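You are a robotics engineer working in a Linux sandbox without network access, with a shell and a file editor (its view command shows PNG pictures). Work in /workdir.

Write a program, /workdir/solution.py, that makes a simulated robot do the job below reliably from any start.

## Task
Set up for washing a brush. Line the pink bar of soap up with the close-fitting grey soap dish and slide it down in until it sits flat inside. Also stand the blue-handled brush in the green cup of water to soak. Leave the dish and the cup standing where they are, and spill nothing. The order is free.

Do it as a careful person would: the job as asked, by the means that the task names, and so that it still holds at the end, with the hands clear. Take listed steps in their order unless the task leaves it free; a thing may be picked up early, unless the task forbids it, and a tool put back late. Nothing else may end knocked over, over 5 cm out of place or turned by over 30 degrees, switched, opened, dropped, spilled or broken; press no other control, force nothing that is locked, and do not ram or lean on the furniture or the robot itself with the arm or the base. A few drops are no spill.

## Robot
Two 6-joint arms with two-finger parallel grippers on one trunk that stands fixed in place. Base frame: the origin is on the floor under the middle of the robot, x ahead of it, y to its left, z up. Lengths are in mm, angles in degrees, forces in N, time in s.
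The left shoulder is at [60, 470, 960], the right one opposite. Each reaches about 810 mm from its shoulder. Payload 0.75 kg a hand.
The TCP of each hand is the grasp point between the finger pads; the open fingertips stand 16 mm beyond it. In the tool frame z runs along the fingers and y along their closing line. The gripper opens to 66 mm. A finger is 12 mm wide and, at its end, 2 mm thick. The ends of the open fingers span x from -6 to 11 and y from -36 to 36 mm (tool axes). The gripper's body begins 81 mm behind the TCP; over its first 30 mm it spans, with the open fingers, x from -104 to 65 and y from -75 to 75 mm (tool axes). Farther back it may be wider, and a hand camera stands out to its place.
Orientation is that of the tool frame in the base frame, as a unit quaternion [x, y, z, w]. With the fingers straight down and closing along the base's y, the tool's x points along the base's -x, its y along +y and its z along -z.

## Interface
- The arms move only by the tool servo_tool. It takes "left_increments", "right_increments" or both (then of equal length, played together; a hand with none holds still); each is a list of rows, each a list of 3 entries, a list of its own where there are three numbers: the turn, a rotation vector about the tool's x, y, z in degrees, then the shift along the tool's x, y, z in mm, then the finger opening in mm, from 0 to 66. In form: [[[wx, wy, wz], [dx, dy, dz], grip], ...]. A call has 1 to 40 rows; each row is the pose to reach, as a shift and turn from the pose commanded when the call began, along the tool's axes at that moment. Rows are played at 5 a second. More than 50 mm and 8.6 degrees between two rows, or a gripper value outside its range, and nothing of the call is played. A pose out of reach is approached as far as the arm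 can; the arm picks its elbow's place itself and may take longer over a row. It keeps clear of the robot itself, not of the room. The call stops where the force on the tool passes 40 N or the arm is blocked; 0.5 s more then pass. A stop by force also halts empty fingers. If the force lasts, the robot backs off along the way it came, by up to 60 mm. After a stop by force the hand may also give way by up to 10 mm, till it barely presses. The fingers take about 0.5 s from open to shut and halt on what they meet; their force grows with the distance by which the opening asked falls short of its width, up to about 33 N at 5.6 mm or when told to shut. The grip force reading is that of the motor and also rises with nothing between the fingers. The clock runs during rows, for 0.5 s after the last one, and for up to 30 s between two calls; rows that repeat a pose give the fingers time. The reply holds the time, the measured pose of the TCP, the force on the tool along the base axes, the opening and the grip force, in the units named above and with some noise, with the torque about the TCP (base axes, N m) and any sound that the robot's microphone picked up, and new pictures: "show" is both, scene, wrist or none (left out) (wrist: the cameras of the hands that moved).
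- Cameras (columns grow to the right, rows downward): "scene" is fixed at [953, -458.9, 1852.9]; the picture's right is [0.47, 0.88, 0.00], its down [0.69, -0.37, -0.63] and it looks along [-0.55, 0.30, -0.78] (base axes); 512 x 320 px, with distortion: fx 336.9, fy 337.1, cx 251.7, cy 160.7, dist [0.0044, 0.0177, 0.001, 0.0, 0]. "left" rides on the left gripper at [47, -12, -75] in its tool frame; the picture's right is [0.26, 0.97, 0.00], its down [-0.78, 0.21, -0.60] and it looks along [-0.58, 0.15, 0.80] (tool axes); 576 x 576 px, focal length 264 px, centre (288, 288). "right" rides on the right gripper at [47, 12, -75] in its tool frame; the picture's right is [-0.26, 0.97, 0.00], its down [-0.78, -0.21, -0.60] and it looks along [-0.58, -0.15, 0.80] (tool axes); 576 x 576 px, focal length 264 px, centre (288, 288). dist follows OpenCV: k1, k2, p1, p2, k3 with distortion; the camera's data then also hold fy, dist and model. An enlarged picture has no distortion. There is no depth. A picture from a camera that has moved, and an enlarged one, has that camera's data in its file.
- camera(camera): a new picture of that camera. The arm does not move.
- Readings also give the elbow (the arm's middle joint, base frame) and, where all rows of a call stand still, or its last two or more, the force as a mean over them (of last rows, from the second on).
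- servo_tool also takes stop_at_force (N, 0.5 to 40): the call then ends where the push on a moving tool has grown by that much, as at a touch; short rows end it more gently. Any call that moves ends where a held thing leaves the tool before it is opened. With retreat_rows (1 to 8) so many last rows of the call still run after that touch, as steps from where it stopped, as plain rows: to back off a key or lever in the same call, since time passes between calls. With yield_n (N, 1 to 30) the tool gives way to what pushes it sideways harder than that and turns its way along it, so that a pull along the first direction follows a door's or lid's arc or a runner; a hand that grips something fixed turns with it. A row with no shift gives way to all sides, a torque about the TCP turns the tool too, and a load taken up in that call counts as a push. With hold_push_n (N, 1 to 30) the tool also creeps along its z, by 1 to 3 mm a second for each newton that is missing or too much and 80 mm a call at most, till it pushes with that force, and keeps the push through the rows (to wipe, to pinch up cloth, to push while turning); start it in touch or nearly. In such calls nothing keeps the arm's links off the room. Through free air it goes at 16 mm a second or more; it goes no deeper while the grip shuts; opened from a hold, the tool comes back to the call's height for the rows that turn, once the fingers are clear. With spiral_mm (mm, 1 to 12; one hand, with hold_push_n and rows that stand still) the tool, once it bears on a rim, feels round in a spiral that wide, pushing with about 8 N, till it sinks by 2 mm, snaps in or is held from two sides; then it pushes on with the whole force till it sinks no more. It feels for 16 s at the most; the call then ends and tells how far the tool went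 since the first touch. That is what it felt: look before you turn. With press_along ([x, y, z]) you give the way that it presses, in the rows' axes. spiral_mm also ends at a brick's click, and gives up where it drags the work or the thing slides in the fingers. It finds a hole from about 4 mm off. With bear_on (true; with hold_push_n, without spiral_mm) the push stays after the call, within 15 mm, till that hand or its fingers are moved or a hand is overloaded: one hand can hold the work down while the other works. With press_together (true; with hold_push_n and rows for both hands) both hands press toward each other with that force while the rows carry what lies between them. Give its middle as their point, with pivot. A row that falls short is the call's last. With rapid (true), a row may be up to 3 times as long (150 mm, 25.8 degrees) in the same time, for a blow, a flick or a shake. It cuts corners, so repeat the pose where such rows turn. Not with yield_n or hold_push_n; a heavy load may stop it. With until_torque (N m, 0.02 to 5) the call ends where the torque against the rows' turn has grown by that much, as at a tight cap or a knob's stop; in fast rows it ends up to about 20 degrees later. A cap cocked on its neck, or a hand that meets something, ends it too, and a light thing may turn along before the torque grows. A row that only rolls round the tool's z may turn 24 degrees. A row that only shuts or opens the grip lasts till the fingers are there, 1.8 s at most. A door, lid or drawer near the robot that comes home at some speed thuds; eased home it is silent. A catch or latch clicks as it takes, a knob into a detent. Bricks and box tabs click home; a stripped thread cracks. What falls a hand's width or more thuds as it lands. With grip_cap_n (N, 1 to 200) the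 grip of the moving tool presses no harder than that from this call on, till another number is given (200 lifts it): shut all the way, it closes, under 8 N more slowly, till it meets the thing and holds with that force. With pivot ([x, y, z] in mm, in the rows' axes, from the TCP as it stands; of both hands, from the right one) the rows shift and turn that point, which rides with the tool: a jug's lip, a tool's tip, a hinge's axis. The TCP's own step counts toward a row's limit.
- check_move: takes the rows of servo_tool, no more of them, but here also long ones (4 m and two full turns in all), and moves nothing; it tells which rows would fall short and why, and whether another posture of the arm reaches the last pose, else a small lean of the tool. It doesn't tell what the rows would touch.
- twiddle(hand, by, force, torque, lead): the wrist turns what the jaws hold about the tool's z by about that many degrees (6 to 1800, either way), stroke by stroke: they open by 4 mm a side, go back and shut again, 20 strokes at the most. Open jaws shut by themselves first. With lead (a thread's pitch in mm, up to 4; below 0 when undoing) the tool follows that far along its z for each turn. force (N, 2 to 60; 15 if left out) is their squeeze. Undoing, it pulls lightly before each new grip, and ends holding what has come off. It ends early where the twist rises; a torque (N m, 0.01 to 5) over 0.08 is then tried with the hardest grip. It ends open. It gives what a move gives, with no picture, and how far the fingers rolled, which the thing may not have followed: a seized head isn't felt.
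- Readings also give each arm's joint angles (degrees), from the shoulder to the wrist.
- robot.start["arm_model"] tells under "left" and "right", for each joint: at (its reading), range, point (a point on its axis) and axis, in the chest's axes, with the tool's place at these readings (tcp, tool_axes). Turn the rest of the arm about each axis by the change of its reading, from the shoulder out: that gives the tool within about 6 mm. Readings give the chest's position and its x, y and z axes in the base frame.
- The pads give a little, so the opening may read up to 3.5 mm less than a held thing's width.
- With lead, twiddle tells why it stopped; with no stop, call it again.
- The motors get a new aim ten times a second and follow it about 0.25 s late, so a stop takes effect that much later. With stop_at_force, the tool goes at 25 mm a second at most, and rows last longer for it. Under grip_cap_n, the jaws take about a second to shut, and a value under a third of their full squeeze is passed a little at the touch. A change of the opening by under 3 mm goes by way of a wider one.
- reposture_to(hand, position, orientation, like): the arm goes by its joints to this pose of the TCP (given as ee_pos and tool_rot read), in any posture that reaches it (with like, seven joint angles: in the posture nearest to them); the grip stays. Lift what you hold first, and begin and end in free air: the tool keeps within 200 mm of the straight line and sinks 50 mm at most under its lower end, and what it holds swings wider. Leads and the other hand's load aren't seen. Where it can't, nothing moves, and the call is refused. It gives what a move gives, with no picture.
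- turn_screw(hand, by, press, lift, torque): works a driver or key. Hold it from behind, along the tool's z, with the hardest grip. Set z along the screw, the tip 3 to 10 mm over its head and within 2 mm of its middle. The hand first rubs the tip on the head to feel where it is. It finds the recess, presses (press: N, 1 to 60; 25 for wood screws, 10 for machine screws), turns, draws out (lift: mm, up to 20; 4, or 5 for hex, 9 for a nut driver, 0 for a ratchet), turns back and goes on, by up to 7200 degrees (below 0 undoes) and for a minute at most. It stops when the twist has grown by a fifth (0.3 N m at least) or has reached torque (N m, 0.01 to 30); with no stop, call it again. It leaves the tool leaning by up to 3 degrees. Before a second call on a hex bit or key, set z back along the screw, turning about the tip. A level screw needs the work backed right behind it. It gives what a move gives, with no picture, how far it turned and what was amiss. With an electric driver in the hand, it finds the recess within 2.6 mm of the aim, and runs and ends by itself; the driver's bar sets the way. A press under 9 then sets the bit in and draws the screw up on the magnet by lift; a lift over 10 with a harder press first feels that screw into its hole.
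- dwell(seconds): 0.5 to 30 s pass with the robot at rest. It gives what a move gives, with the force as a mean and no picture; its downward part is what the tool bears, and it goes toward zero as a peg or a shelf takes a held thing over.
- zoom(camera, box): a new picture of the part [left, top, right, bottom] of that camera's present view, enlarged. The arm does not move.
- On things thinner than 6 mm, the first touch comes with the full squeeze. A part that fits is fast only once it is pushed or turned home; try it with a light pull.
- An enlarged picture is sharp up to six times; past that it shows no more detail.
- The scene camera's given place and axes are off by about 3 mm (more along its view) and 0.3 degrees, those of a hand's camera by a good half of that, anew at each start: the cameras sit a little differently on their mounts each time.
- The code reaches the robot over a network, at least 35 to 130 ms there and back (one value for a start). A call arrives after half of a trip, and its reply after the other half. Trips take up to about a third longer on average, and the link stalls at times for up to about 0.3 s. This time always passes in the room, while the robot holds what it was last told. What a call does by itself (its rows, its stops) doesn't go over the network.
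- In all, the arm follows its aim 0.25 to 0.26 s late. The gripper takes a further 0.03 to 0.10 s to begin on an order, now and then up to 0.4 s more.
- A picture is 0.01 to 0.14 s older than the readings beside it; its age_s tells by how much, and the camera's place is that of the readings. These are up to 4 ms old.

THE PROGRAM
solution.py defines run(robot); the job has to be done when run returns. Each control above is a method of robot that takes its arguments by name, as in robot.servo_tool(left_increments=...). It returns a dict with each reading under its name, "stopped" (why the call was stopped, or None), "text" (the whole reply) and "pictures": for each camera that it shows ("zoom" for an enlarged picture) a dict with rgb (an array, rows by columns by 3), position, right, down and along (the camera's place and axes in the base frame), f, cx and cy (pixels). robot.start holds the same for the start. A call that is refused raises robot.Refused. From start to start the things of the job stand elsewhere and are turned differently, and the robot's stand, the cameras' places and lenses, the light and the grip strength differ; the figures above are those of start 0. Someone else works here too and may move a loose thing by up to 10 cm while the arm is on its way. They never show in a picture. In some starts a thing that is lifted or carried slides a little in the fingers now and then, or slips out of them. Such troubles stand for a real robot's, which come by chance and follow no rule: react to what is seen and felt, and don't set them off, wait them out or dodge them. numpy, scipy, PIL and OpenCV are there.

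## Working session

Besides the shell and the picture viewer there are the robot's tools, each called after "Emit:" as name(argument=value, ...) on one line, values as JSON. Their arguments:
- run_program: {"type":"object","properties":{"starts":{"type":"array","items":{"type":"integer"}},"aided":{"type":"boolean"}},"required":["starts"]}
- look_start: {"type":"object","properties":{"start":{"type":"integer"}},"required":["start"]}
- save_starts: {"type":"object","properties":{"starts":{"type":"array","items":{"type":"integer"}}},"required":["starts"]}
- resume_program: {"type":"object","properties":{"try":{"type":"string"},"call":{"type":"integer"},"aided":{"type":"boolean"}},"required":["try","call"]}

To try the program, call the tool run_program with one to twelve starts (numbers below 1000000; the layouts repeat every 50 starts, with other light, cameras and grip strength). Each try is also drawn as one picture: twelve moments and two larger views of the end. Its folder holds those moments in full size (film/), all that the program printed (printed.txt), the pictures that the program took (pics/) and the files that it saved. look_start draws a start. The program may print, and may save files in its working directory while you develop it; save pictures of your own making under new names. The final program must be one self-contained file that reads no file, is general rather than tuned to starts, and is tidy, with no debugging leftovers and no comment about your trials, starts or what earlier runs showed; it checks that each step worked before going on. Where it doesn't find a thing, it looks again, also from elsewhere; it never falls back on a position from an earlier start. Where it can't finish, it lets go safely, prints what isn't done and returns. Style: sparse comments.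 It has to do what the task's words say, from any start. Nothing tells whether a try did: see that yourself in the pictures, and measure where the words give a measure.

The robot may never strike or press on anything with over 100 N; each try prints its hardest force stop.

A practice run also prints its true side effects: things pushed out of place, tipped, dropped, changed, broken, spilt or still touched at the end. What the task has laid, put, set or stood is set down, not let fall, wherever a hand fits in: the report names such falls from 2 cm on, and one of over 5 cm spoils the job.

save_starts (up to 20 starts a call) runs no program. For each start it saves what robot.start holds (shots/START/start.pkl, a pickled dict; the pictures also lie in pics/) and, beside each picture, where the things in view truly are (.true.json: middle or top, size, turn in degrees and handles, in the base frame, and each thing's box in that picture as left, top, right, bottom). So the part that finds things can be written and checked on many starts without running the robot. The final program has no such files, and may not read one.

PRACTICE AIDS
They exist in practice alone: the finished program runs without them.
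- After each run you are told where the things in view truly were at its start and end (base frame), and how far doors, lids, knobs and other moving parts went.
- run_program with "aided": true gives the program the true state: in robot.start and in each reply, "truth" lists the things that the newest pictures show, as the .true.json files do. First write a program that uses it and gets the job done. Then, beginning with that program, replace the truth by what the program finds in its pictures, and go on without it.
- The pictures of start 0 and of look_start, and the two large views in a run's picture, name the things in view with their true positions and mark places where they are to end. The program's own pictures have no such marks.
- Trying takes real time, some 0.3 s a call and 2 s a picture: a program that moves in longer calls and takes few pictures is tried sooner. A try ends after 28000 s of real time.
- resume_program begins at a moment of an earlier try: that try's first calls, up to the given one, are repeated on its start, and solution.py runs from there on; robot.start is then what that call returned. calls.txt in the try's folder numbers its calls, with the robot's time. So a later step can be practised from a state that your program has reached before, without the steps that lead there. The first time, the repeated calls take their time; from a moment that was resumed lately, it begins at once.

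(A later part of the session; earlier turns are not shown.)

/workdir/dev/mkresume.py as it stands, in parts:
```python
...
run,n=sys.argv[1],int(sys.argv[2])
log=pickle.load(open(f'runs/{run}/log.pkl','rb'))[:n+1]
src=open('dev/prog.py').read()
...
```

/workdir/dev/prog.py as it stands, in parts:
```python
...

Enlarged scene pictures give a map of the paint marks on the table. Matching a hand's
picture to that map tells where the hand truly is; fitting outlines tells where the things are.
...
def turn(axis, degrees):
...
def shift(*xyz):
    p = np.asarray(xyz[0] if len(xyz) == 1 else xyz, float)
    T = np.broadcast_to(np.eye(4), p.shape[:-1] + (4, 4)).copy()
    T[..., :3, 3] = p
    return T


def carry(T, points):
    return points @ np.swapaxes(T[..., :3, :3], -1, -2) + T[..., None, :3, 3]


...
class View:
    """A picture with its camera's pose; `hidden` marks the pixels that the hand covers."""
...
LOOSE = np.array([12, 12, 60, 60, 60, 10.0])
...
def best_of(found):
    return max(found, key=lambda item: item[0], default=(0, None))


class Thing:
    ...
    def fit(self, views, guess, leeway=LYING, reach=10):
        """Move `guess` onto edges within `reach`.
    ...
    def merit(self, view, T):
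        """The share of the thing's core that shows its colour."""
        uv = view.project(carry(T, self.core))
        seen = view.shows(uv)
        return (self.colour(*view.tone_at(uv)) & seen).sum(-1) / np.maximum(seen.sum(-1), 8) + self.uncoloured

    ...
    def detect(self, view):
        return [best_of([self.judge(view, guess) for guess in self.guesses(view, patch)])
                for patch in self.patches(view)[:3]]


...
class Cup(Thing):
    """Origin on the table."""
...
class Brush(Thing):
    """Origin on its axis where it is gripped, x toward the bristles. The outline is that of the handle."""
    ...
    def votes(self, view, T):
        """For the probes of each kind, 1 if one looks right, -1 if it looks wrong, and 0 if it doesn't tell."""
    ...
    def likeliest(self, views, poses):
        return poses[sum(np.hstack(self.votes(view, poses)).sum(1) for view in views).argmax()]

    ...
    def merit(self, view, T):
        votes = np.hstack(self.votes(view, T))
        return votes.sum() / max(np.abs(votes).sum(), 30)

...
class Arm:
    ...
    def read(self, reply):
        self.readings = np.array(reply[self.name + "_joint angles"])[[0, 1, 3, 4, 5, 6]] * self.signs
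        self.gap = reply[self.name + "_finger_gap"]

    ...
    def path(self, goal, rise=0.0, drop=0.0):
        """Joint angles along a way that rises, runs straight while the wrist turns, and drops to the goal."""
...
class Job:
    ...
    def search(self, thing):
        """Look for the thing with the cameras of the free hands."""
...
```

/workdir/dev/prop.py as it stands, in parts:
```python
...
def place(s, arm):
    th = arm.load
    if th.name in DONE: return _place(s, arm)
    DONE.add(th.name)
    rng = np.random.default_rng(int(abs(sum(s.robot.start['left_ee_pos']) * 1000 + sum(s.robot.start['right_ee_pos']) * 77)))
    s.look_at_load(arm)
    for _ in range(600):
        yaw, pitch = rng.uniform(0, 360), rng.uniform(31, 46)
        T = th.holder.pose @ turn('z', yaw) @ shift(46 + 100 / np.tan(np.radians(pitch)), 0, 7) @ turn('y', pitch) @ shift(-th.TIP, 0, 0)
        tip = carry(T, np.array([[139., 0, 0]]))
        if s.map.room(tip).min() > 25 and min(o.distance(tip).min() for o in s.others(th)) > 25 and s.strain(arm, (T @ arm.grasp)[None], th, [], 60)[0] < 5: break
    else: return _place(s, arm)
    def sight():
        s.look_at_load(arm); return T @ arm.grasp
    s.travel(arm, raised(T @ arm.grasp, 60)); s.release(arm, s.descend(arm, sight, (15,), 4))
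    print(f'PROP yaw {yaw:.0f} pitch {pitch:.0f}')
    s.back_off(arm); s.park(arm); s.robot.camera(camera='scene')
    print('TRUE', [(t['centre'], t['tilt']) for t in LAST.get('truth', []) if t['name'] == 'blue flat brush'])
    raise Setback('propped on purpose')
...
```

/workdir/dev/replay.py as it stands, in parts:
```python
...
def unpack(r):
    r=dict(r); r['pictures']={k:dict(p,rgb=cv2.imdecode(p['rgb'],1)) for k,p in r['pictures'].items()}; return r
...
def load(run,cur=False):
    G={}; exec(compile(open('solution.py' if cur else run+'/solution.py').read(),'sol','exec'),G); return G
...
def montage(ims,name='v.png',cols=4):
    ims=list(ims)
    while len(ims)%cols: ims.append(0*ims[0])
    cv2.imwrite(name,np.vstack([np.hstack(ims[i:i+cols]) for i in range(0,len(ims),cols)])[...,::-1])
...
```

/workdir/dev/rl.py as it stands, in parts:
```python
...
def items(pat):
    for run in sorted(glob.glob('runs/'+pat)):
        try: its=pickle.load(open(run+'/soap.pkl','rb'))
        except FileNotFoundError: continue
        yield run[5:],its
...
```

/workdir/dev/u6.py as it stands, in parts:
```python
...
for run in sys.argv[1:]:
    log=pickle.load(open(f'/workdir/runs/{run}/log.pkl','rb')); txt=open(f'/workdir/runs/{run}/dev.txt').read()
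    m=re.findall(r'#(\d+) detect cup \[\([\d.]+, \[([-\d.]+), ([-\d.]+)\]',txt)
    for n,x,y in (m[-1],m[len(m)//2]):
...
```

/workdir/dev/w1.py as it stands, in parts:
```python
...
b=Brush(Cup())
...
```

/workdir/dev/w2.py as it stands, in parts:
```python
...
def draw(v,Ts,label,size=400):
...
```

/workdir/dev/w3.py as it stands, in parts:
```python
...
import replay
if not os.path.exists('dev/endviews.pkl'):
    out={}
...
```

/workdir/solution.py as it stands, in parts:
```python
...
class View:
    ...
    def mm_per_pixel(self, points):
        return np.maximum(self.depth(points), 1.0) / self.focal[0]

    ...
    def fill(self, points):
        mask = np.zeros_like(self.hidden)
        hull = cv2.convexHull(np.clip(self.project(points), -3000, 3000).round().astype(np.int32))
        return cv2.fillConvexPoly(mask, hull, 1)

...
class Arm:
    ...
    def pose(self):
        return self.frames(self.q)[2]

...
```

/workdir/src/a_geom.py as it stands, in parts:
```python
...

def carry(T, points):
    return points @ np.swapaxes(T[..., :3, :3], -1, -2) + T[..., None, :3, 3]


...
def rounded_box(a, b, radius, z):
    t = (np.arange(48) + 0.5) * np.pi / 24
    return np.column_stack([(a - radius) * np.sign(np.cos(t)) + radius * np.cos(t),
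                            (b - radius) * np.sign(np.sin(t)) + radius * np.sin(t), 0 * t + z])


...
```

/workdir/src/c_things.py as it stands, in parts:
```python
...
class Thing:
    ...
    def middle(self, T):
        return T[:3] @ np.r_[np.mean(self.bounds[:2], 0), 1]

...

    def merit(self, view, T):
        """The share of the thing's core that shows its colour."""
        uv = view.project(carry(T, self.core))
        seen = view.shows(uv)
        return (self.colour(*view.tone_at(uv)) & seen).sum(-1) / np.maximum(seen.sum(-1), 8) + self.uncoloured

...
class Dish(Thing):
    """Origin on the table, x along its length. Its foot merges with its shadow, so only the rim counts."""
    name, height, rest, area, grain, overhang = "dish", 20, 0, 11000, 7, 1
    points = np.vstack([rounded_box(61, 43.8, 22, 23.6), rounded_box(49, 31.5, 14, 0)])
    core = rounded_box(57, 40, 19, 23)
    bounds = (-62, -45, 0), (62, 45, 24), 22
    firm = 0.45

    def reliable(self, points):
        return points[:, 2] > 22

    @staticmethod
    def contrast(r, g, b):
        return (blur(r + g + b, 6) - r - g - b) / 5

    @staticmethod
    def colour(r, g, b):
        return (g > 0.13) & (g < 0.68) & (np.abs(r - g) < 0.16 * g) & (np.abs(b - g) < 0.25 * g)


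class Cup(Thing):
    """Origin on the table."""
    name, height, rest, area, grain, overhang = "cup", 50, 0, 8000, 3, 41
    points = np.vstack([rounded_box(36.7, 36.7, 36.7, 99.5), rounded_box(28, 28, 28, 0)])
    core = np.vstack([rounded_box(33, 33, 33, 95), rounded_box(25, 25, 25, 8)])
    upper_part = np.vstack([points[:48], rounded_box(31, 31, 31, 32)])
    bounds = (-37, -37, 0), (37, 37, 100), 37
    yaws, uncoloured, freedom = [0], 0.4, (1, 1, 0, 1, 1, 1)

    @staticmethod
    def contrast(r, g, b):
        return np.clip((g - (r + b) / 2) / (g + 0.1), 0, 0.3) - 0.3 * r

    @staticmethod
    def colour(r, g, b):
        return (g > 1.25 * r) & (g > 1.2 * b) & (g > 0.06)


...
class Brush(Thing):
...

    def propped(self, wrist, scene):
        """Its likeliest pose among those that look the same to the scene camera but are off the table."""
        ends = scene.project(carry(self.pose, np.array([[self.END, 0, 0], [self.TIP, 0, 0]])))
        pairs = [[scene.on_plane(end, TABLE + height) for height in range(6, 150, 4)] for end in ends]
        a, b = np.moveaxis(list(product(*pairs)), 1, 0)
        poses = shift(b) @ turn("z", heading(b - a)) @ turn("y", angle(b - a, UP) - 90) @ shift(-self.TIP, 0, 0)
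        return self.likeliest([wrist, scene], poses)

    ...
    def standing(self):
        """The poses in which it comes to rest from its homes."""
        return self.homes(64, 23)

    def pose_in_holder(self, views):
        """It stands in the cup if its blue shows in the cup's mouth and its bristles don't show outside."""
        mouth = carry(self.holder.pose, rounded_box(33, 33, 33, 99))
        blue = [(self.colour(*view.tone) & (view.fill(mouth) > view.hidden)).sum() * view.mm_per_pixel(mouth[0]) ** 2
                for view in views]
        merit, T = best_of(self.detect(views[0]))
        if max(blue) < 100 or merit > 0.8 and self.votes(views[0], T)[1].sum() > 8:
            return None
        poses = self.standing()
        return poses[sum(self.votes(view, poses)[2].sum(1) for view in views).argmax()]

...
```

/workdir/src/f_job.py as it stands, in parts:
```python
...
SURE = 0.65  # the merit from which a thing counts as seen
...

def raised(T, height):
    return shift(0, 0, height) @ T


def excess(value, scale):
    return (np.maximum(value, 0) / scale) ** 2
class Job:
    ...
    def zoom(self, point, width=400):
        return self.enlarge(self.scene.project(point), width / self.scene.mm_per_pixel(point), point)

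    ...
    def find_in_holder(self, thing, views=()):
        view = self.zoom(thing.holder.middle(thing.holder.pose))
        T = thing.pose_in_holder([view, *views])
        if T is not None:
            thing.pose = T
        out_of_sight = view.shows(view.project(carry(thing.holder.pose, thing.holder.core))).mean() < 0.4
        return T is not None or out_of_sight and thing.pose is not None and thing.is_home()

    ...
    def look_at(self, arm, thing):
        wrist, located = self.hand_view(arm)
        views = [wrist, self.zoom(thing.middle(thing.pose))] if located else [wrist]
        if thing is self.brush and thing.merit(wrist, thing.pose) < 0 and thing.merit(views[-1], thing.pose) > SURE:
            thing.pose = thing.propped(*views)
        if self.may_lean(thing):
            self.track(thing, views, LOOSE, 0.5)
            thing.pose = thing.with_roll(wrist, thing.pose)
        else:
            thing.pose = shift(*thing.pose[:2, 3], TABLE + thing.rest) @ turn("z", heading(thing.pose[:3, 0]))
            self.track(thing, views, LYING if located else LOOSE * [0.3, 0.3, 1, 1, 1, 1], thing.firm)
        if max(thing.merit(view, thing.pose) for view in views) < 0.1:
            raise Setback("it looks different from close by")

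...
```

Emit:
run_program(starts=[1102,1105,1107,1113,1120,1127,1133,1146], aided=true)

```text
start 1102: the program ran to its end; ended at 204 s after 161 calls; force stops 0; side effects: none; picture: runs/050_start1102/film.png
truly, at the start (base frame, mm): brush soap middle [457.0, -263.0, 875.0], turned 29.0 degrees; soap dish top [529.0, -86.0, 870.0], turned -139.0 degrees; blue flat brush middle [487.0, 33.0, 866.0], turned -168.0 degrees; mixing cup middle [520.0, 174.0, 910.0], turned -138.0 degrees; blue flat brush bristles middle [384.0, 11.0, 864.0], turned to 0.4 degrees (shut 0.0, open 55.0); soap dish middle [529.0, -86.0, 872.0], turned -139.0 degrees
truly, at the end (base frame, mm): brush soap middle [457.0, -263.0, 875.0], turned 29.0 degrees; soap dish top [529.0, -86.0, 870.0], turned -139.0 degrees; blue flat brush middle [518.0, 141.0, 973.0], turned 84.0 degrees; mixing cup middle [520.0, 174.0, 910.0], turned -138.0 degrees
truly, parts that move: blue flat brush bristles turns from 0 (shut) to 55 (open) degrees: 0.4 at the start, -0.4 to 0.4 on the way, 0.4 at the end
PROP yaw 63 pitch 44
TRUE [([595.0, 247.0, 866.0], 1)]
Setback: propped on purpose.
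Setback: the brush is not where it was.
Done: the soap lies in the dish and the brush stands in the cup.
cpu 41 calls 161

start 1105: the program ran to its end; ended at 406 s after 334 calls; force stops 0; side effects: none; picture: runs/050_start1105/film.png
truly, at the start (base frame, mm): brush soap middle [422.0, -210.0, 875.0], turned 1.0 degrees; soap dish top [456.0, -32.0, 870.0], turned -124.0 degrees; blue flat brush middle [432.0, 232.0, 866.0], turned -126.0 degrees; mixing cup middle [557.0, 167.0, 910.0], turned -104.0 degrees; blue flat brush bristles middle [371.0, 147.0, 864.0], turned to 0.4 degrees (shut 0.0, open 55.0); soap dish middle [456.0, -32.0, 872.0], turned -124.0 degrees
truly, at the end (base frame, mm): brush soap middle [422.0, -210.0, 875.0], turned 1.0 degrees; soap dish top [456.0, -32.0, 870.0], turned -124.0 degrees; blue flat brush middle [470.0, 107.0, 922.0], turned -146.0 degrees; mixing cup middle [557.0, 167.0, 910.0], turned -104.0 degrees
truly, parts that move: blue flat brush bristles turns from 0 (shut) to 55 (open) degrees: 0.4 at the start, -3.4 to 0.4 on the way, -3.3 at the end
: propped on purpose.
Setback: the brush is not where it was.
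Setback: the brush is not where it was.
Setback: the brush is not where it was.
Setback: the brush is not where it was.
Setback: the brush is not where it was.
Setback: the brush is not where it was.
Setback: the brush is not where it was.
Setback: the brush is not where it was.
Setback: the brush is not where it was.
Setback: the brush is not where it was.
Setback: the brush is not where it was.
Not done: the brush is not in the cup.
cpu 82 calls 334

start 1107: the program ran to its end; ended at 81 s after 71 calls; force stops 0; side effects: none; picture: runs/050_start1107/film.png
truly, at the start (base frame, mm): brush soap middle [510.0, -222.0, 875.0], turned 87.0 degrees; soap dish top [461.0, -47.0, 870.0], turned 148.0 degrees; blue flat brush middle [388.0, 292.0, 866.0], turned -76.0 degrees; mixing cup middle [531.0, 249.0, 910.0], turned 53.0 degrees; blue flat brush bristles middle [413.0, 190.0, 864.0], turned to 0.4 degrees (shut 0.0, open 55.0); soap dish middle [461.0, -47.0, 872.0], turned 148.0 degrees
truly, at the end (base frame, mm): brush soap middle [510.0, -222.0, 875.0], turned 87.0 degrees; soap dish top [461.0, -47.0, 870.0], turned 148.0 degrees; blue flat brush middle [491.0, 159.0, 924.0], turned -117.0 degrees; mixing cup middle [531.0, 249.0, 910.0], turned 53.0 degrees; wide flat brush middle [620.0, -448.0, 866.0], turned 83.0 degrees
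truly, parts that move: blue flat brush bristles turns from 0 (shut) to 55 (open) degrees: 0.4 at the start, -3 to 0.4 on the way, -3 at the end
Setback: the brush is not where it was.
PROP yaw 244 pitch 39
TRUE [([491.0, 159.0, 924.0], 33)]
Setback: propped on purpose.
Done: the soap lies in the dish and the brush stands in the cup.
cpu 19 calls 71

start 1113: the program ran to its end; ended at 64 s after 59 calls; force stops 0; side effects: none; picture: runs/050_start1113/film.png
truly, at the start (base frame, mm): brush soap middle [502.0, -192.0, 875.0], turned -74.0 degrees; soap dish top [538.0, -3.0, 870.0], turned 81.0 degrees; blue flat brush middle [343.0, 200.0, 866.0], turned -101.0 degrees; mixing cup middle [439.0, 368.0, 910.0], turned -159.0 degrees; blue flat brush bristles middle [323.0, 97.0, 864.0], turned to 0.4 degrees (shut 0.0, open 55.0); soap dish middle [538.0, -3.0, 872.0], turned 81.0 degrees; wide flat brush middle [620.0, -498.0, 866.0], turned 83.0 degrees
truly, at the end (base frame, mm): brush soap middle [502.0, -192.0, 875.0], turned -74.0 degrees; soap dish top [538.0, -3.0, 870.0], turned 81.0 degrees; blue flat brush middle [497.0, 315.0, 933.0], turned -44.0 degrees; mixing cup middle [439.0, 368.0, 910.0], turned -159.0 degrees; wide flat brush middle [620.0, -498.0, 866.0], turned 83.0 degrees; blue flat brush bristles middle [558.0, 258.0, 870.0], turned to -2.7 degrees (shut 0.0, open 55.0)
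truly, parts that move: blue flat brush bristles turns from 0 (shut) to 55 (open) degrees: 0.4 at the start, -2.7 to 0.4 on the way, -2.7 at the end
PROP yaw 318 pitch 38
TRUE [([497.0, 315.0, 933.0], 37)]
Setback: propped on purpose.
Done: the soap lies in the dish and the brush stands in the cup.
cpu 16 calls 59

start 1120: the program ran to its end; ended at 135 s after 114 calls; force stops 0; side effects: none; picture: runs/050_start1120/film.png
truly, at the start (base frame, mm): brush soap middle [552.0, -392.0, 875.0], turned -19.0 degrees; soap dish top [533.0, -176.0, 870.0], turned -64.0 degrees; blue flat brush middle [456.0, 120.0, 866.0], turned -118.0 degrees; mixing cup middle [589.0, 363.0, 910.0], turned 60.0 degrees; blue flat brush bristles middle [407.0, 27.0, 864.0], turned to 0.4 degrees (shut 0.0, open 55.0); soap dish middle [533.0, -176.0, 872.0], turned -64.0 degrees
truly, at the end (base frame, mm): brush soap middle [552.0, -392.0, 875.0], turned -19.0 degrees; blue flat brush middle [619.0, 373.0, 973.0], turned -163.0 degrees; mixing cup middle [588.0, 363.0, 910.0], turned 61.0 degrees
truly, parts that move: blue flat brush bristles turns from 0 (shut) to 55 (open) degrees: 0.4 at the start, -34.4 to 0.4 on the way, 0.2 at the end
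PROP yaw 250 pitch 46
TRUE [([578.0, 261.0, 866.0], 1)]
Setback: propped on purpose.
Done: the soap lies in the dish and the brush stands in the cup.
cpu 24 calls 114

start 1127: the program ran to its end; ended at 150 s after 147 calls; force stops 0; side effects: none; picture: runs/050_start1127/film.png
truly, at the start (base frame, mm): brush soap middle [564.0, -316.0, 875.0], turned -112.0 degrees; soap dish top [514.0, 34.0, 870.0], turned -102.0 degrees; blue flat brush middle [397.0, -40.0, 866.0], turned 73.0 degrees; mixing cup middle [512.0, 319.0, 910.0], turned 81.0 degrees; blue flat brush bristles middle [428.0, 60.0, 864.0], turned to 0.4 degrees (shut 0.0, open 55.0); soap dish middle [514.0, 34.0, 872.0], turned -102.0 degrees
truly, at the end (base frame, mm): brush soap middle [564.0, -316.0, 875.0], turned -112.0 degrees; soap dish top [514.0, 34.0, 870.0], turned -102.0 degrees; blue flat brush middle [557.0, 407.0, 924.0], turned 62.0 degrees; mixing cup middle [512.0, 319.0, 910.0], turned 81.0 degrees
truly, parts that move: blue flat brush bristles turns from 0 (shut) to 55 (open) degrees: 0.4 at the start, -3.1 to 0.4 on the way, -3.1 at the end; wide flat brush bristles turns from 0 (shut) to 55 (open) degrees: 0.6 at the start, 0.6 to 0.6 on the way, 0.6 at the end
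PROP yaw 63 pitch 33
TRUE [([557.0, 407.0, 924.0], 33)]
Setback: propped on purpose.
Setback: it or the cup is not to be seen.
Setback: it or the cup is not to be seen.
Setback: it or the cup is not to be seen.
Not done: the brush is not in the cup.
cpu 36 calls 147

start 1133: the program ran to its end; ended at 147 s after 109 calls; force stops 0; side effects: none; picture: runs/050_start1133/film.png
truly, at the start (base frame, mm): brush soap middle [586.0, -222.0, 875.0], turned 72.0 degrees; soap dish top [556.0, -34.0, 870.0], turned 97.0 degrees; blue flat brush middle [438.0, 176.0, 866.0], turned -90.0 degrees; mixing cup middle [615.0, 182.0, 910.0], turned -112.0 degrees; blue flat brush bristles middle [438.0, 71.0, 864.0], turned to 0.4 degrees (shut 0.0, open 55.0); soap dish middle [556.0, -34.0, 872.0], turned 97.0 degrees
truly, at the end (base frame, mm): brush soap middle [586.0, -222.0, 875.0], turned 72.0 degrees; soap dish top [556.0, -34.0, 870.0], turned 97.0 degrees; blue flat brush middle [637.0, 157.0, 973.0], turned 131.0 degrees; mixing cup middle [615.0, 182.0, 910.0], turned -112.0 degrees
truly, parts that move: blue flat brush bristles turns from 0 (shut) to 55 (open) degrees: 0.4 at the start, -1.3 to 0.4 on the way, 0.4 at the end
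Setback: the brush is not where it was.
Setback: it slipped out.
Done: the soap lies in the dish and the brush stands in the cup.
cpu 27 calls 109

start 1146: the program ran to its end; ended at 357 s after 310 calls; force stops 0; side effects: none; picture: runs/050_start1146/film.png
truly, at the start (base frame, mm): brush soap middle [572.0, -168.0, 875.0], turned -127.0 degrees; soap dish top [435.0, 48.0, 870.0], turned -153.0 degrees; blue flat brush middle [535.0, 318.0, 866.0], turned -142.0 degrees; mixing cup middle [521.0, 193.0, 910.0], turned -100.0 degrees; blue flat brush bristles middle [452.0, 253.0, 864.0], turned to 0.4 degrees (shut 0.0, open 55.0); soap dish middle [435.0, 48.0, 872.0], turned -153.0 degrees
truly, at the end (base frame, mm): brush soap middle [572.0, -168.0, 875.0], turned -127.0 degrees; soap dish top [435.0, 48.0, 870.0], turned -153.0 degrees; blue flat brush middle [465.0, 288.0, 920.0], turned 123.0 degrees; mixing cup middle [521.0, 193.0, 910.0], turned -100.0 degrees; blue flat brush bristles middle [415.0, 364.0, 868.0], turned to -3.5 degrees (shut 0.0, open 55.0)
truly, parts that move: blue flat brush bristles turns from 0 (shut) to 55 (open) degrees: 0.4 at the start, -7.6 to 0.4 on the way, -3.5 at the end
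UE [([465.0, 288.0, 920.0], 30)]
Setback: propped on purpose.
Setback: the brush is not where it was.
Setback: the brush is not where it was.
Setback: the brush is not where it was.
Setback: the brush is not where it was.
Setback: the brush is not where it was.
Setback: the brush is not where it was.
Setback: the brush is not where it was.
Setback: the brush is not where it was.
Setback: the brush is not where it was.
Setback: the brush is not where it was.
Not done: the brush is not in the cup.
cpu 75 calls 310
```

```bash
cd /workdir && cat > dev/w4.py <<'E'
import sys,glob,pickle,os,re; sys.path.insert(0,'dev')
from prog import *
import replay
from w2 import draw
np.set_printoptions(precision=0,suppress=True)
def leanings(b):
    yaws, offsets, pitches = np.array(list(product(range(0, 360, 3), range(-28, 29, 7), range(28, 61, 2)))).T
    feet = np.column_stack([np.sqrt(41 ** 2 - offsets ** 2) + 102 / np.tan(np.radians(pitches)), offsets, 0 * yaws + 3])
    return b.holder.pose @ turn("z", yaws) @ shift(feet) @ turn("y", pitches) @ shift(-b.TIP, 0, 0)
def test(r,name,show=False):
    v=View(replay.unpack(r)['pictures']['zoom']); cup=Cup(); b=Brush(cup)
    m,cup.pose=best_of(cup.detect(v))
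    if cup.pose is None: print(name,'no cup'); return
    T=b.likeliest([v],leanings(b)); vs=[int(x.sum()) for x in b.votes(v,T)]
    T2,sup,vis=b.fit([v],T,LOOSE,10); vs2=[int(x.sum()) for x in b.votes(v,T2)]
    if show: ims.append(draw(v,[T,T2],name))
    return round(float(b.merit(v,T)),2),vs,round(float(sup),2),round(float(b.merit(v,T2)),2),vs2,name,carry(T,np.array([[33.,0,0]]))[0],round(np.degrees(np.arcsin(-T[2,0])))
ims=[]
for run in ['050_start1105','050_start1107','050_start1113','050_start1127','050_start1146','049_start1041']:
    txt=open(f'runs/{run}/dev.txt').read(); log=pickle.load(open(f'runs/{run}/log.pkl','rb'))
    n=96 if '049' in run else int(re.search(r'#(\d+) detect cup',txt[txt.index('on purpose'):])[1])
    print(test(log[n][2],run,True), re.findall('TRUE.*',txt))
E=pickle.load(open('dev/endviews.pkl','rb')); res=[x for x in (test(r,name) for name,r in E.items()) if x]
res.sort(key=lambda r:-r[0])
for r in res[:10]: print(r)
for r in res[:6]: test(E[r[5]],r[5],True)
print(); 
for r in sorted(res,key=lambda r:-r[1][1])[:6]: print(r)
replay.montage(ims)
E
python dev/w4.py
```

```text
(0.71, [16, 7, 36], 0.94, 0.95, [22, 21, 30], '050_start1105', array([460., 102., 919.]), 32) ['TRUE [([470.0, 108.0, 922.0], 31)]']
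(0.93, [21, 21, 33], 0.96, 1.0, [21, 25, 35], '050_start1107', array([496., 156., 922.]), 34) ['TRUE [([491.0, 159.0, 924.0], 33)]']
(0.96, [14, 0, 37], 0.84, 1.0, [16, 0, 20], '050_start1113', array([503., 301., 925.]), 36) ['TRUE [([497.0, 315.0, 933.0], 37)]']
(0.58, [-10, 21, 38], 0.44, -0.11, [-22, -25, 38], '050_start1127', array([523., 421., 922.]), 34) ['TRUE [([557.0, 407.0, 924.0], 33)]']
(0.67, [14, 9, 25], 0.72, 0.25, [14, -17, 20], '050_start1146', array([459., 307., 916.]), 30) ['TRUE [([465.0, 288.0, 920.0], 30)]']
(1.0, [16, 18, 38], 0.91, 0.95, [16, 20, 37], '049_start1041', array([426., 234., 919.]), 32) []
(0.82, [8, 0, 38], 0.69, 0.5, [-2, -6, 38], '043_start1014', array([263., 119., 913.]), 28)
(0.78, [4, 0, 38], 0.67, 0.78, [4, 0, 38], '022_start4', array([517., 189., 913.]), 28)
(0.7, [2, 16, 34], 0.68, 0.56, [-2, 5, 38], '041_start542', array([646., 154., 922.]), 34)
(0.58, [16, 0, 3], 0.33, 0.5, [16, 0, 2], '022_start44', array([529., 275., 922.]), 34)
(0.57, [22, -11, 37], 0.86, 0.53, [22, -15, 38], '023_start7', array([533., 285., 944.]), 50)
(0.53, [16, 0, 0], 0.34, 0.57, [16, 0, 1], '043_start1017', array([643., 358., 922.]), 34)
(0.53, [-14, 21, 38], 0.3, -0.11, [-22, -25, 38], '044_start1037', array([482., 468., 919.]), 32)
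(0.51, [14, -9, 38], 0.44, 0.27, [10, -25, 38], '042_start1006', array([430., 405., 913.]), 28)
(0.51, [-4, 21, 23], 0.78, 0.41, [2, -5, 38], '042_start1012', array([582., 463., 913.]), 28)
(0.51, [14, -9, 38], 0.57, 0.18, [14, -17, 17], '043_start1016', array([596., 400., 925.]), 36)

(0.39, [15, 25, -17], 0.42, 0.0, [16, 0, -16], '023_start0', array([630., 455., 913.]), 28)
(0.34, [13, 25, -17], 0.42, -0.09, [16, 0, -19], '028_start0', array([617., 460., 913.]), 28)
(0.32, [10, 25, -15], 0.18, 0.24, [2, 25, -11], '022_start41', array([466., 481., 913.]), 28)
(0.32, [10, 25, -15], 0.45, 0.06, [-22, 25, 0], '028_start41', array([466., 481., 913.]), 28)
(0.21, [15, 25, -25], 0.05, -0.21, [10, 3, -23], '045_start1040', array([699., 113., 934.]), 42)
(0.14, [16, 25, -30], 0.06, -0.43, [16, -16, -30], '028_start40', array([683., 119., 942.]), 48)
```

View /workdir/v.png

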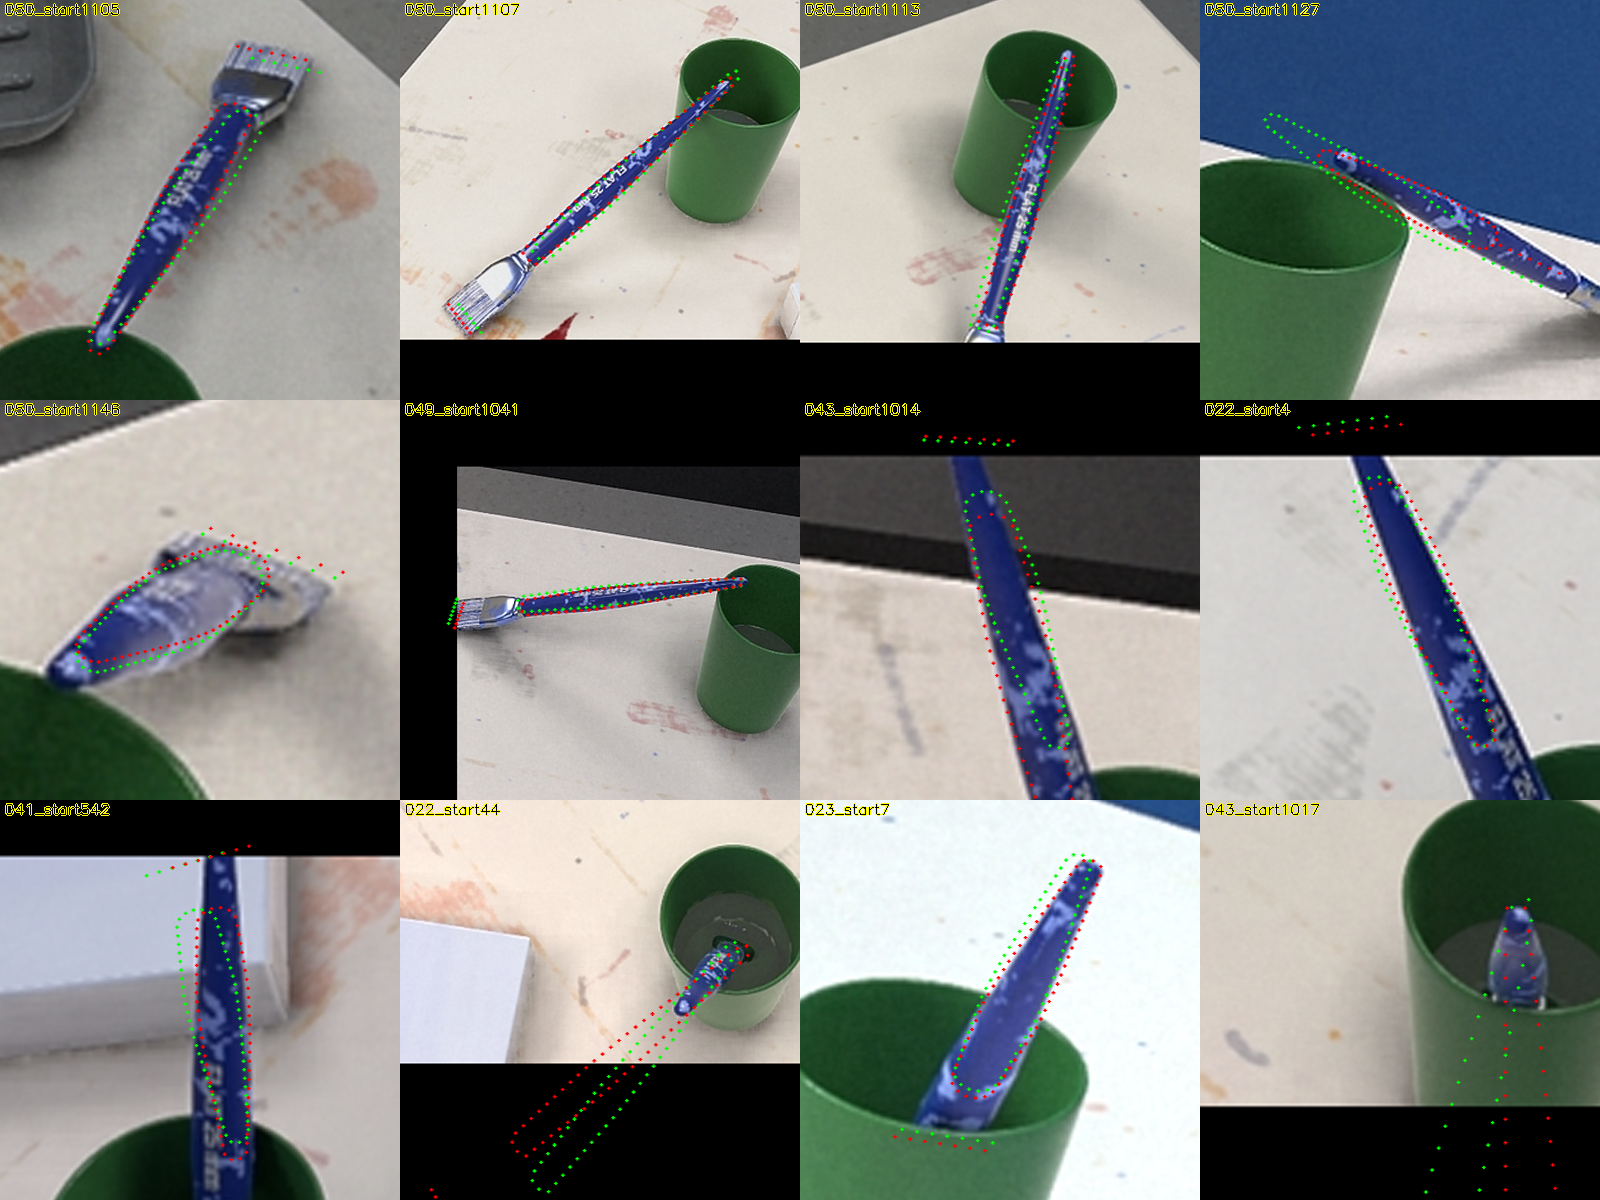

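```bash
cd /workdir && python - <<'E'
p='src/c_things.py'; s=open(p).read()
old=s[s.index('    def propped(self, wrist, scene):'):s.index('    def merit(self, view, T):\n        votes')]
new='''    def leaning(self, views):
        """Its pose if the bristles show on the table and the handle leans on the cup's rim, else None."""
        yaws, offsets, pitches = np.array(list(product(range(0, 360, 2), range(-30, 31, 5), range(28, 45, 2)))).T
        out = np.sqrt(41 ** 2 - offsets ** 2) + 102 / np.tan(np.radians(pitches))
        poses = (raised(self.holder.pose, 3) @ turn("z", yaws) @ shift(np.column_stack([out, offsets, 0 * out]))
                 @ turn("y", pitches) @ shift(-self.TIP, 0, 0))
        T, support, _ = self.fit(views, self.likeliest(views, poses), LOOSE)
        plain = any(self.merit(view, T) > 0.8 and self.votes(view, T)[1].sum() > 8 for view in views)
        return T if plain and support > 0.7 else None

'''
s=s.replace(old,new)
old=s[s.index('        """It stands in the cup if its blue shows'):s.index('class Nothing') if 'class Nothing' in s else None]
new='''        """If its blue shows in the cup's mouth, it stands in the cup or leans on it."""
        mouth = carry(self.holder.pose, rounded_box(33, 33, 33, 99))
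        blue = [(self.colour(*view.tone) & (view.fill(mouth) > view.hidden)).sum() * view.mm_per_pixel(mouth[0]) ** 2
                for view in views]
        if max(blue) < 100:
            return None
        T, poses = self.leaning(views), self.standing()
        return poses[sum(self.votes(view, poses)[2].sum(1) for view in views).argmax()] if T is None else T

    def is_home(self):
        return self.pose[2, 0] < -0.85


'''
s=s.replace(old,new)
s=s.replace("    firm = 0.45\n","    firm, surround = 0.45, 400\n")
s=s.replace("    yaws, uncoloured, freedom = [0], 0.4, (1, 1, 0, 1, 1, 1)\n","    yaws, uncoloured, freedom, surround = [0], 0.4, (1, 1, 0, 1, 1, 1), 640\n")
open(p,'w').write(s)
p='src/f_job.py'; s=open(p).read()
s=s.replace('''def raised(T, height):
    return shift(0, 0, height) @ T


''','')
s=s.replace('''        if thing is self.brush and thing.merit(wrist, thing.pose) < 0 and thing.merit(views[-1], thing.pose) > SURE:
            thing.pose = thing.propped(*views)
''','''        if thing is self.brush and thing.merit(wrist, thing.pose) < 0.3:
            T = thing.leaning(views)
            thing.pose = thing.pose if T is None else T
''')
s=s.replace("view = self.zoom(thing.holder.middle(thing.holder.pose))","view = self.zoom(thing.holder.middle(thing.holder.pose), thing.holder.surround)")
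open(p,'w').write(s)
p='src/a_geom.py'; s=open(p).read()
s=s.replace('''def carry(T, points):''','''def raised(T, height):
    return shift(0, 0, height) @ T


def carry(T, points):''')
open(p,'w').write(s)
E
./build.sh; tail -25 src/c_things.py; cat dev/prop.py >> solution.py; sed -i 's/rng.uniform(31, 46)/rng.uniform(31, 41)/' solution.py dev/prop.py
```

```text
        return votes.sum() / max(np.abs(votes).sum(), 30)

    def homes(self, pitch=72, tip=11):
        """Bristles on the cup's floor, the handle leaning across to the rim."""
        return (self.holder.pose @ turn("z", np.arange(0, 360, 10)) @ shift(tip, 0, 7) @ turn("y", pitch)
                @ shift(-self.TIP, 0, 0))

    def standing(self):
        """The poses in which it comes to rest from its homes."""
        return self.homes(64, 23)

    def pose_in_holder(self, views):
        """If its blue shows in the cup's mouth, it stands in the cup or leans on it."""
        mouth = carry(self.holder.pose, rounded_box(33, 33, 33, 99))
        blue = [(self.colour(*view.tone) & (view.fill(mouth) > view.hidden)).sum() * view.mm_per_pixel(mouth[0]) ** 2
                for view in views]
        if max(blue) < 100:
            return None
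        T, poses = self.leaning(views), self.standing()
        return poses[sum(self.votes(view, poses)[2].sum(1) for view in views).argmax()] if T is None else T

    def is_home(self):
        return self.pose[2, 0] < -0.85
```

Emit:
run_program(starts=[1102,1105,1107,1113,1120,1127,1133,1146], aided=true)

```text
start 1102: the program ran to its end; ended at 201 s after 170 calls; force stops 0; side effects: none; picture: runs/051_start1102/film.png
truly, at the start (base frame, mm): brush soap middle [457.0, -263.0, 875.0], turned 29.0 degrees; soap dish top [529.0, -86.0, 870.0], turned -139.0 degrees; blue flat brush middle [487.0, 33.0, 866.0], turned -168.0 degrees; mixing cup middle [520.0, 174.0, 910.0], turned -138.0 degrees; blue flat brush bristles middle [384.0, 11.0, 864.0], turned to 0.4 degrees (shut 0.0, open 55.0); soap dish middle [529.0, -86.0, 872.0], turned -139.0 degrees
truly, at the end (base frame, mm): brush soap middle [457.0, -263.0, 875.0], turned 29.0 degrees; soap dish top [529.0, -86.0, 870.0], turned -139.0 degrees; blue flat brush middle [520.0, 141.0, 973.0], turned 89.0 degrees; mixing cup middle [520.0, 174.0, 910.0], turned -138.0 degrees
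truly, parts that move: blue flat brush bristles turns from 0 (shut) to 55 (open) degrees: 0.4 at the start, 0 to 0.5 on the way, 0.5 at the end
PROP yaw 63 pitch 40
TRUE [([596.0, 252.0, 866.0], 1)]
Setback: propped on purpose.
Setback: the brush is not where it was.
Done: the soap lies in the dish and the brush stands in the cup.
cpu 43 calls 170

start 1105: the program ran to its end; ended at 431 s after 344 calls; force stops 0; side effects: none; picture: runs/051_start1105/film.png
truly, at the start (base frame, mm): brush soap middle [422.0, -210.0, 875.0], turned 1.0 degrees; soap dish top [456.0, -32.0, 870.0], turned -124.0 degrees; blue flat brush middle [432.0, 232.0, 866.0], turned -126.0 degrees; mixing cup middle [557.0, 167.0, 910.0], turned -104.0 degrees; blue flat brush bristles middle [371.0, 147.0, 864.0], turned to 0.4 degrees (shut 0.0, open 55.0); soap dish middle [456.0, -32.0, 872.0], turned -124.0 degrees
truly, at the end (base frame, mm): brush soap middle [422.0, -210.0, 875.0], turned 1.0 degrees; soap dish top [456.0, -32.0, 870.0], turned -124.0 degrees; blue flat brush middle [566.0, 135.0, 972.0], turned 107.0 degrees; mixing cup middle [557.0, 167.0, 910.0], turned -104.0 degrees
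truly, parts that move: blue flat brush bristles turns from 0 (shut) to 55 (open) degrees: 0.4 at the start, -5 to 0.5 on the way, 0.5 at the end
PROP yaw 214 pitch 39
TRUE [([477.0, 108.0, 924.0], 32)]
Setback: propped on purpose.
Setback: the brush is not where it was.
Setback: the brush is not where it was.
Setback: the brush is not where it was.
Setback: the brush is not where it was.
Setback: the brush is not where it was.
Setback: the brush is not where it was.
Setback: the brush is not where it was.
Done: the soap lies in the dish and the brush stands in the cup.
cpu 94 calls 344

start 1107: the program ran to its end; ended at 129 s after 99 calls; force stops 0; side effects: none; picture: runs/051_start1107/film.png
truly, at the start (base frame, mm): brush soap middle [510.0, -222.0, 875.0], turned 87.0 degrees; soap dish top [461.0, -47.0, 870.0], turned 148.0 degrees; blue flat brush middle [388.0, 292.0, 866.0], turned -76.0 degrees; mixing cup middle [531.0, 249.0, 910.0], turned 53.0 degrees; blue flat brush bristles middle [413.0, 190.0, 864.0], turned to 0.4 degrees (shut 0.0, open 55.0); soap dish middle [461.0, -47.0, 872.0], turned 148.0 degrees
truly, at the end (base frame, mm): brush soap middle [510.0, -222.0, 875.0], turned 87.0 degrees; soap dish top [461.0, -47.0, 870.0], turned 148.0 degrees; blue flat brush middle [536.0, 216.0, 973.0], turned 99.0 degrees; mixing cup middle [531.0, 249.0, 910.0], turned 53.0 degrees; wide flat brush middle [620.0, -448.0, 866.0], turned 83.0 degrees
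truly, parts that move: blue flat brush bristles turns from 0 (shut) to 55 (open) degrees: 0.4 at the start, -4.5 to 0.4 on the way, 0.4 at the end
PROP yaw 244 pitch 36
TRUE [([488.0, 154.0, 922.0], 31)]
Setback: propped on purpose.
Done: the soap lies in the dish and the brush stands in the cup.
cpu 28 calls 99

start 1113: the program ran to its end; ended at 149 s after 119 calls; force stops 0; side effects: none; picture: runs/051_start1113/film.png
truly, at the start (base frame, mm): brush soap middle [502.0, -192.0, 875.0], turned -74.0 degrees; soap dish top [538.0, -3.0, 870.0], turned 81.0 degrees; blue flat brush middle [343.0, 200.0, 866.0], turned -101.0 degrees; mixing cup middle [439.0, 368.0, 910.0], turned -159.0 degrees; blue flat brush bristles middle [323.0, 97.0, 864.0], turned to 0.4 degrees (shut 0.0, open 55.0); soap dish middle [538.0, -3.0, 872.0], turned 81.0 degrees; wide flat brush middle [620.0, -498.0, 866.0], turned 83.0 degrees
truly, at the end (base frame, mm): brush soap middle [502.0, -192.0, 875.0], turned -74.0 degrees; soap dish top [538.0, -3.0, 870.0], turned 81.0 degrees; blue flat brush middle [440.0, 335.0, 973.0], turned 90.0 degrees; mixing cup middle [439.0, 368.0, 910.0], turned -159.0 degrees; wide flat brush middle [620.0, -498.0, 866.0], turned 83.0 degrees
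truly, parts that move: blue flat brush bristles turns from 0 (shut) to 55 (open) degrees: 0.4 at the start, -9.4 to 0.4 on the way, 0.4 at the end
Setback: the brush is not where it was.
PROP yaw 266 pitch 41
TRUE [([429.0, 273.0, 925.0], 33)]
Setback: propped on purpose.
Done: the soap lies in the dish and the brush stands in the cup.
cpu 30 calls 119

start 1120: the program ran to its end; ended at 134 s after 107 calls; force stops 0; side effects: none; picture: runs/051_start1120/film.png
truly, at the start (base frame, mm): brush soap middle [552.0, -392.0, 875.0], turned -19.0 degrees; soap dish top [533.0, -176.0, 870.0], turned -64.0 degrees; blue flat brush middle [456.0, 120.0, 866.0], turned -118.0 degrees; mixing cup middle [589.0, 363.0, 910.0], turned 60.0 degrees; blue flat brush bristles middle [407.0, 27.0, 864.0], turned to 0.4 degrees (shut 0.0, open 55.0); soap dish middle [533.0, -176.0, 872.0], turned -64.0 degrees
truly, at the end (base frame, mm): brush soap middle [552.0, -392.0, 875.0], turned -19.0 degrees; soap dish top [533.0, -176.0, 870.0], turned -64.0 degrees; blue flat brush middle [599.0, 332.0, 972.0], turned 109.0 degrees; mixing cup middle [589.0, 363.0, 910.0], turned 60.0 degrees
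truly, parts that move: blue flat brush bristles turns from 0 (shut) to 55 (open) degrees: 0.4 at the start, -7.9 to 0.4 on the way, 0.3 at the end
PROP yaw 250 pitch 41
TRUE [([555.0, 264.0, 922.0], 31)]
Setback: propped on purpose.
Done: the soap lies in the dish and the brush stands in the cup.
cpu 27 calls 107

start 1127: the program ran to its end; ended at 200 s after 192 calls; force stops 0; side effects: none; picture: runs/051_start1127/film.png
truly, at the start (base frame, mm): brush soap middle [564.0, -316.0, 875.0], turned -112.0 degrees; soap dish top [514.0, 34.0, 870.0], turned -102.0 degrees; blue flat brush middle [397.0, -40.0, 866.0], turned 73.0 degrees; mixing cup middle [512.0, 319.0, 910.0], turned 81.0 degrees; blue flat brush bristles middle [428.0, 60.0, 864.0], turned to 0.4 degrees (shut 0.0, open 55.0); soap dish middle [514.0, 34.0, 872.0], turned -102.0 degrees
truly, at the end (base frame, mm): brush soap middle [564.0, -316.0, 875.0], turned -112.0 degrees; soap dish top [514.0, 34.0, 870.0], turned -102.0 degrees; blue flat brush middle [508.0, 286.0, 972.0], turned 85.0 degrees; mixing cup middle [512.0, 319.0, 910.0], turned 81.0 degrees
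truly, parts that move: blue flat brush bristles turns from 0 (shut) to 55 (open) degrees: 0.4 at the start, -7.2 to 0.4 on the way, 0.3 at the end; wide flat brush bristles turns from 0 (shut) to 55 (open) degrees: 0.6 at the start, 0.6 to 0.6 on the way, 0.6 at the end
PROP yaw 63 pitch 33
TRUE [([565.0, 424.0, 918.0], 29)]
Setback: propped on purpose.
Setback: the brush is not where it was.
Setback: the brush is not where it was.
Setback: it or the cup is not to be seen.
Done: the soap lies in the dish and the brush stands in the cup.
cpu 47 calls 192

start 1133: the program ran to its end; ended at 438 s after 383 calls; force stops 0; side effects: none; picture: runs/051_start1133/film.png
truly, at the start (base frame, mm): brush soap middle [586.0, -222.0, 875.0], turned 72.0 degrees; soap dish top [556.0, -34.0, 870.0], turned 97.0 degrees; blue flat brush middle [438.0, 176.0, 866.0], turned -90.0 degrees; mixing cup middle [615.0, 182.0, 910.0], turned -112.0 degrees; blue flat brush bristles middle [438.0, 71.0, 864.0], turned to 0.4 degrees (shut 0.0, open 55.0); soap dish middle [556.0, -34.0, 872.0], turned 97.0 degrees
truly, at the end (base frame, mm): brush soap middle [586.0, -222.0, 875.0], turned 72.0 degrees; soap dish top [556.0, -34.0, 870.0], turned 97.0 degrees; blue flat brush middle [633.0, 154.0, 972.0], turned 125.0 degrees; mixing cup middle [615.0, 182.0, 910.0], turned -112.0 degrees
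truly, parts that move: blue flat brush bristles turns from 0 (shut) to 55 (open) degrees: 0.4 at the start, -3.8 to 0.4 on the way, 0.4 at the end
21 pitch 32
TRUE [([553.0, 276.0, 919.0], 30)]
Setback: propped on purpose.
Setback: the brush is not where it was.
Setback: the brush is not where it was.
Setback: the brush is not where it was.
Setback: the brush is not where it was.
Setback: the brush is not where it was.
Setback: the brush is not where it was.
Setback: the brush is not where it was.
Setback: the brush is not where it was.
Setback: the brush is not where it was.
Done: the soap lies in the dish and the brush stands in the cup.
cpu 96 calls 383

start 1146: the program ran to its end; ended at 365 s after 302 calls; force stops 0; side effects: none; picture: runs/051_start1146/film.png
truly, at the start (base frame, mm): brush soap middle [572.0, -168.0, 875.0], turned -127.0 degrees; soap dish top [435.0, 48.0, 870.0], turned -153.0 degrees; blue flat brush middle [535.0, 318.0, 866.0], turned -142.0 degrees; mixing cup middle [521.0, 193.0, 910.0], turned -100.0 degrees; blue flat brush bristles middle [452.0, 253.0, 864.0], turned to 0.4 degrees (shut 0.0, open 55.0); soap dish middle [435.0, 48.0, 872.0], turned -153.0 degrees
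truly, at the end (base frame, mm): brush soap middle [572.0, -168.0, 875.0], turned -127.0 degrees; soap dish top [435.0, 48.0, 870.0], turned -153.0 degrees; blue flat brush middle [548.0, 212.0, 973.0], turned -142.0 degrees; mixing cup middle [521.0, 193.0, 910.0], turned -100.0 degrees
truly, parts that move: blue flat brush bristles turns from 0 (shut) to 55 (open) degrees: 0.4 at the start, -4.4 to 0.4 on the way, 0.1 at the end
Setback: the brush is not where it was.
PROP yaw 122 pitch 32
TRUE [([463.0, 288.0, 920.0], 30)]
Setback: propped on purpose.
Setback: the brush is not where it was.
Setback: the brush is not where it was.
Setback: the brush is not where it was.
Setback: the brush is not where it was.
Setback: the brush is not where it was.
Setback: the brush is not where it was.
Setback: the brush is not where it was.
Done: the soap lies in the dish and the brush stands in the cup.
cpu 80 calls 302
```

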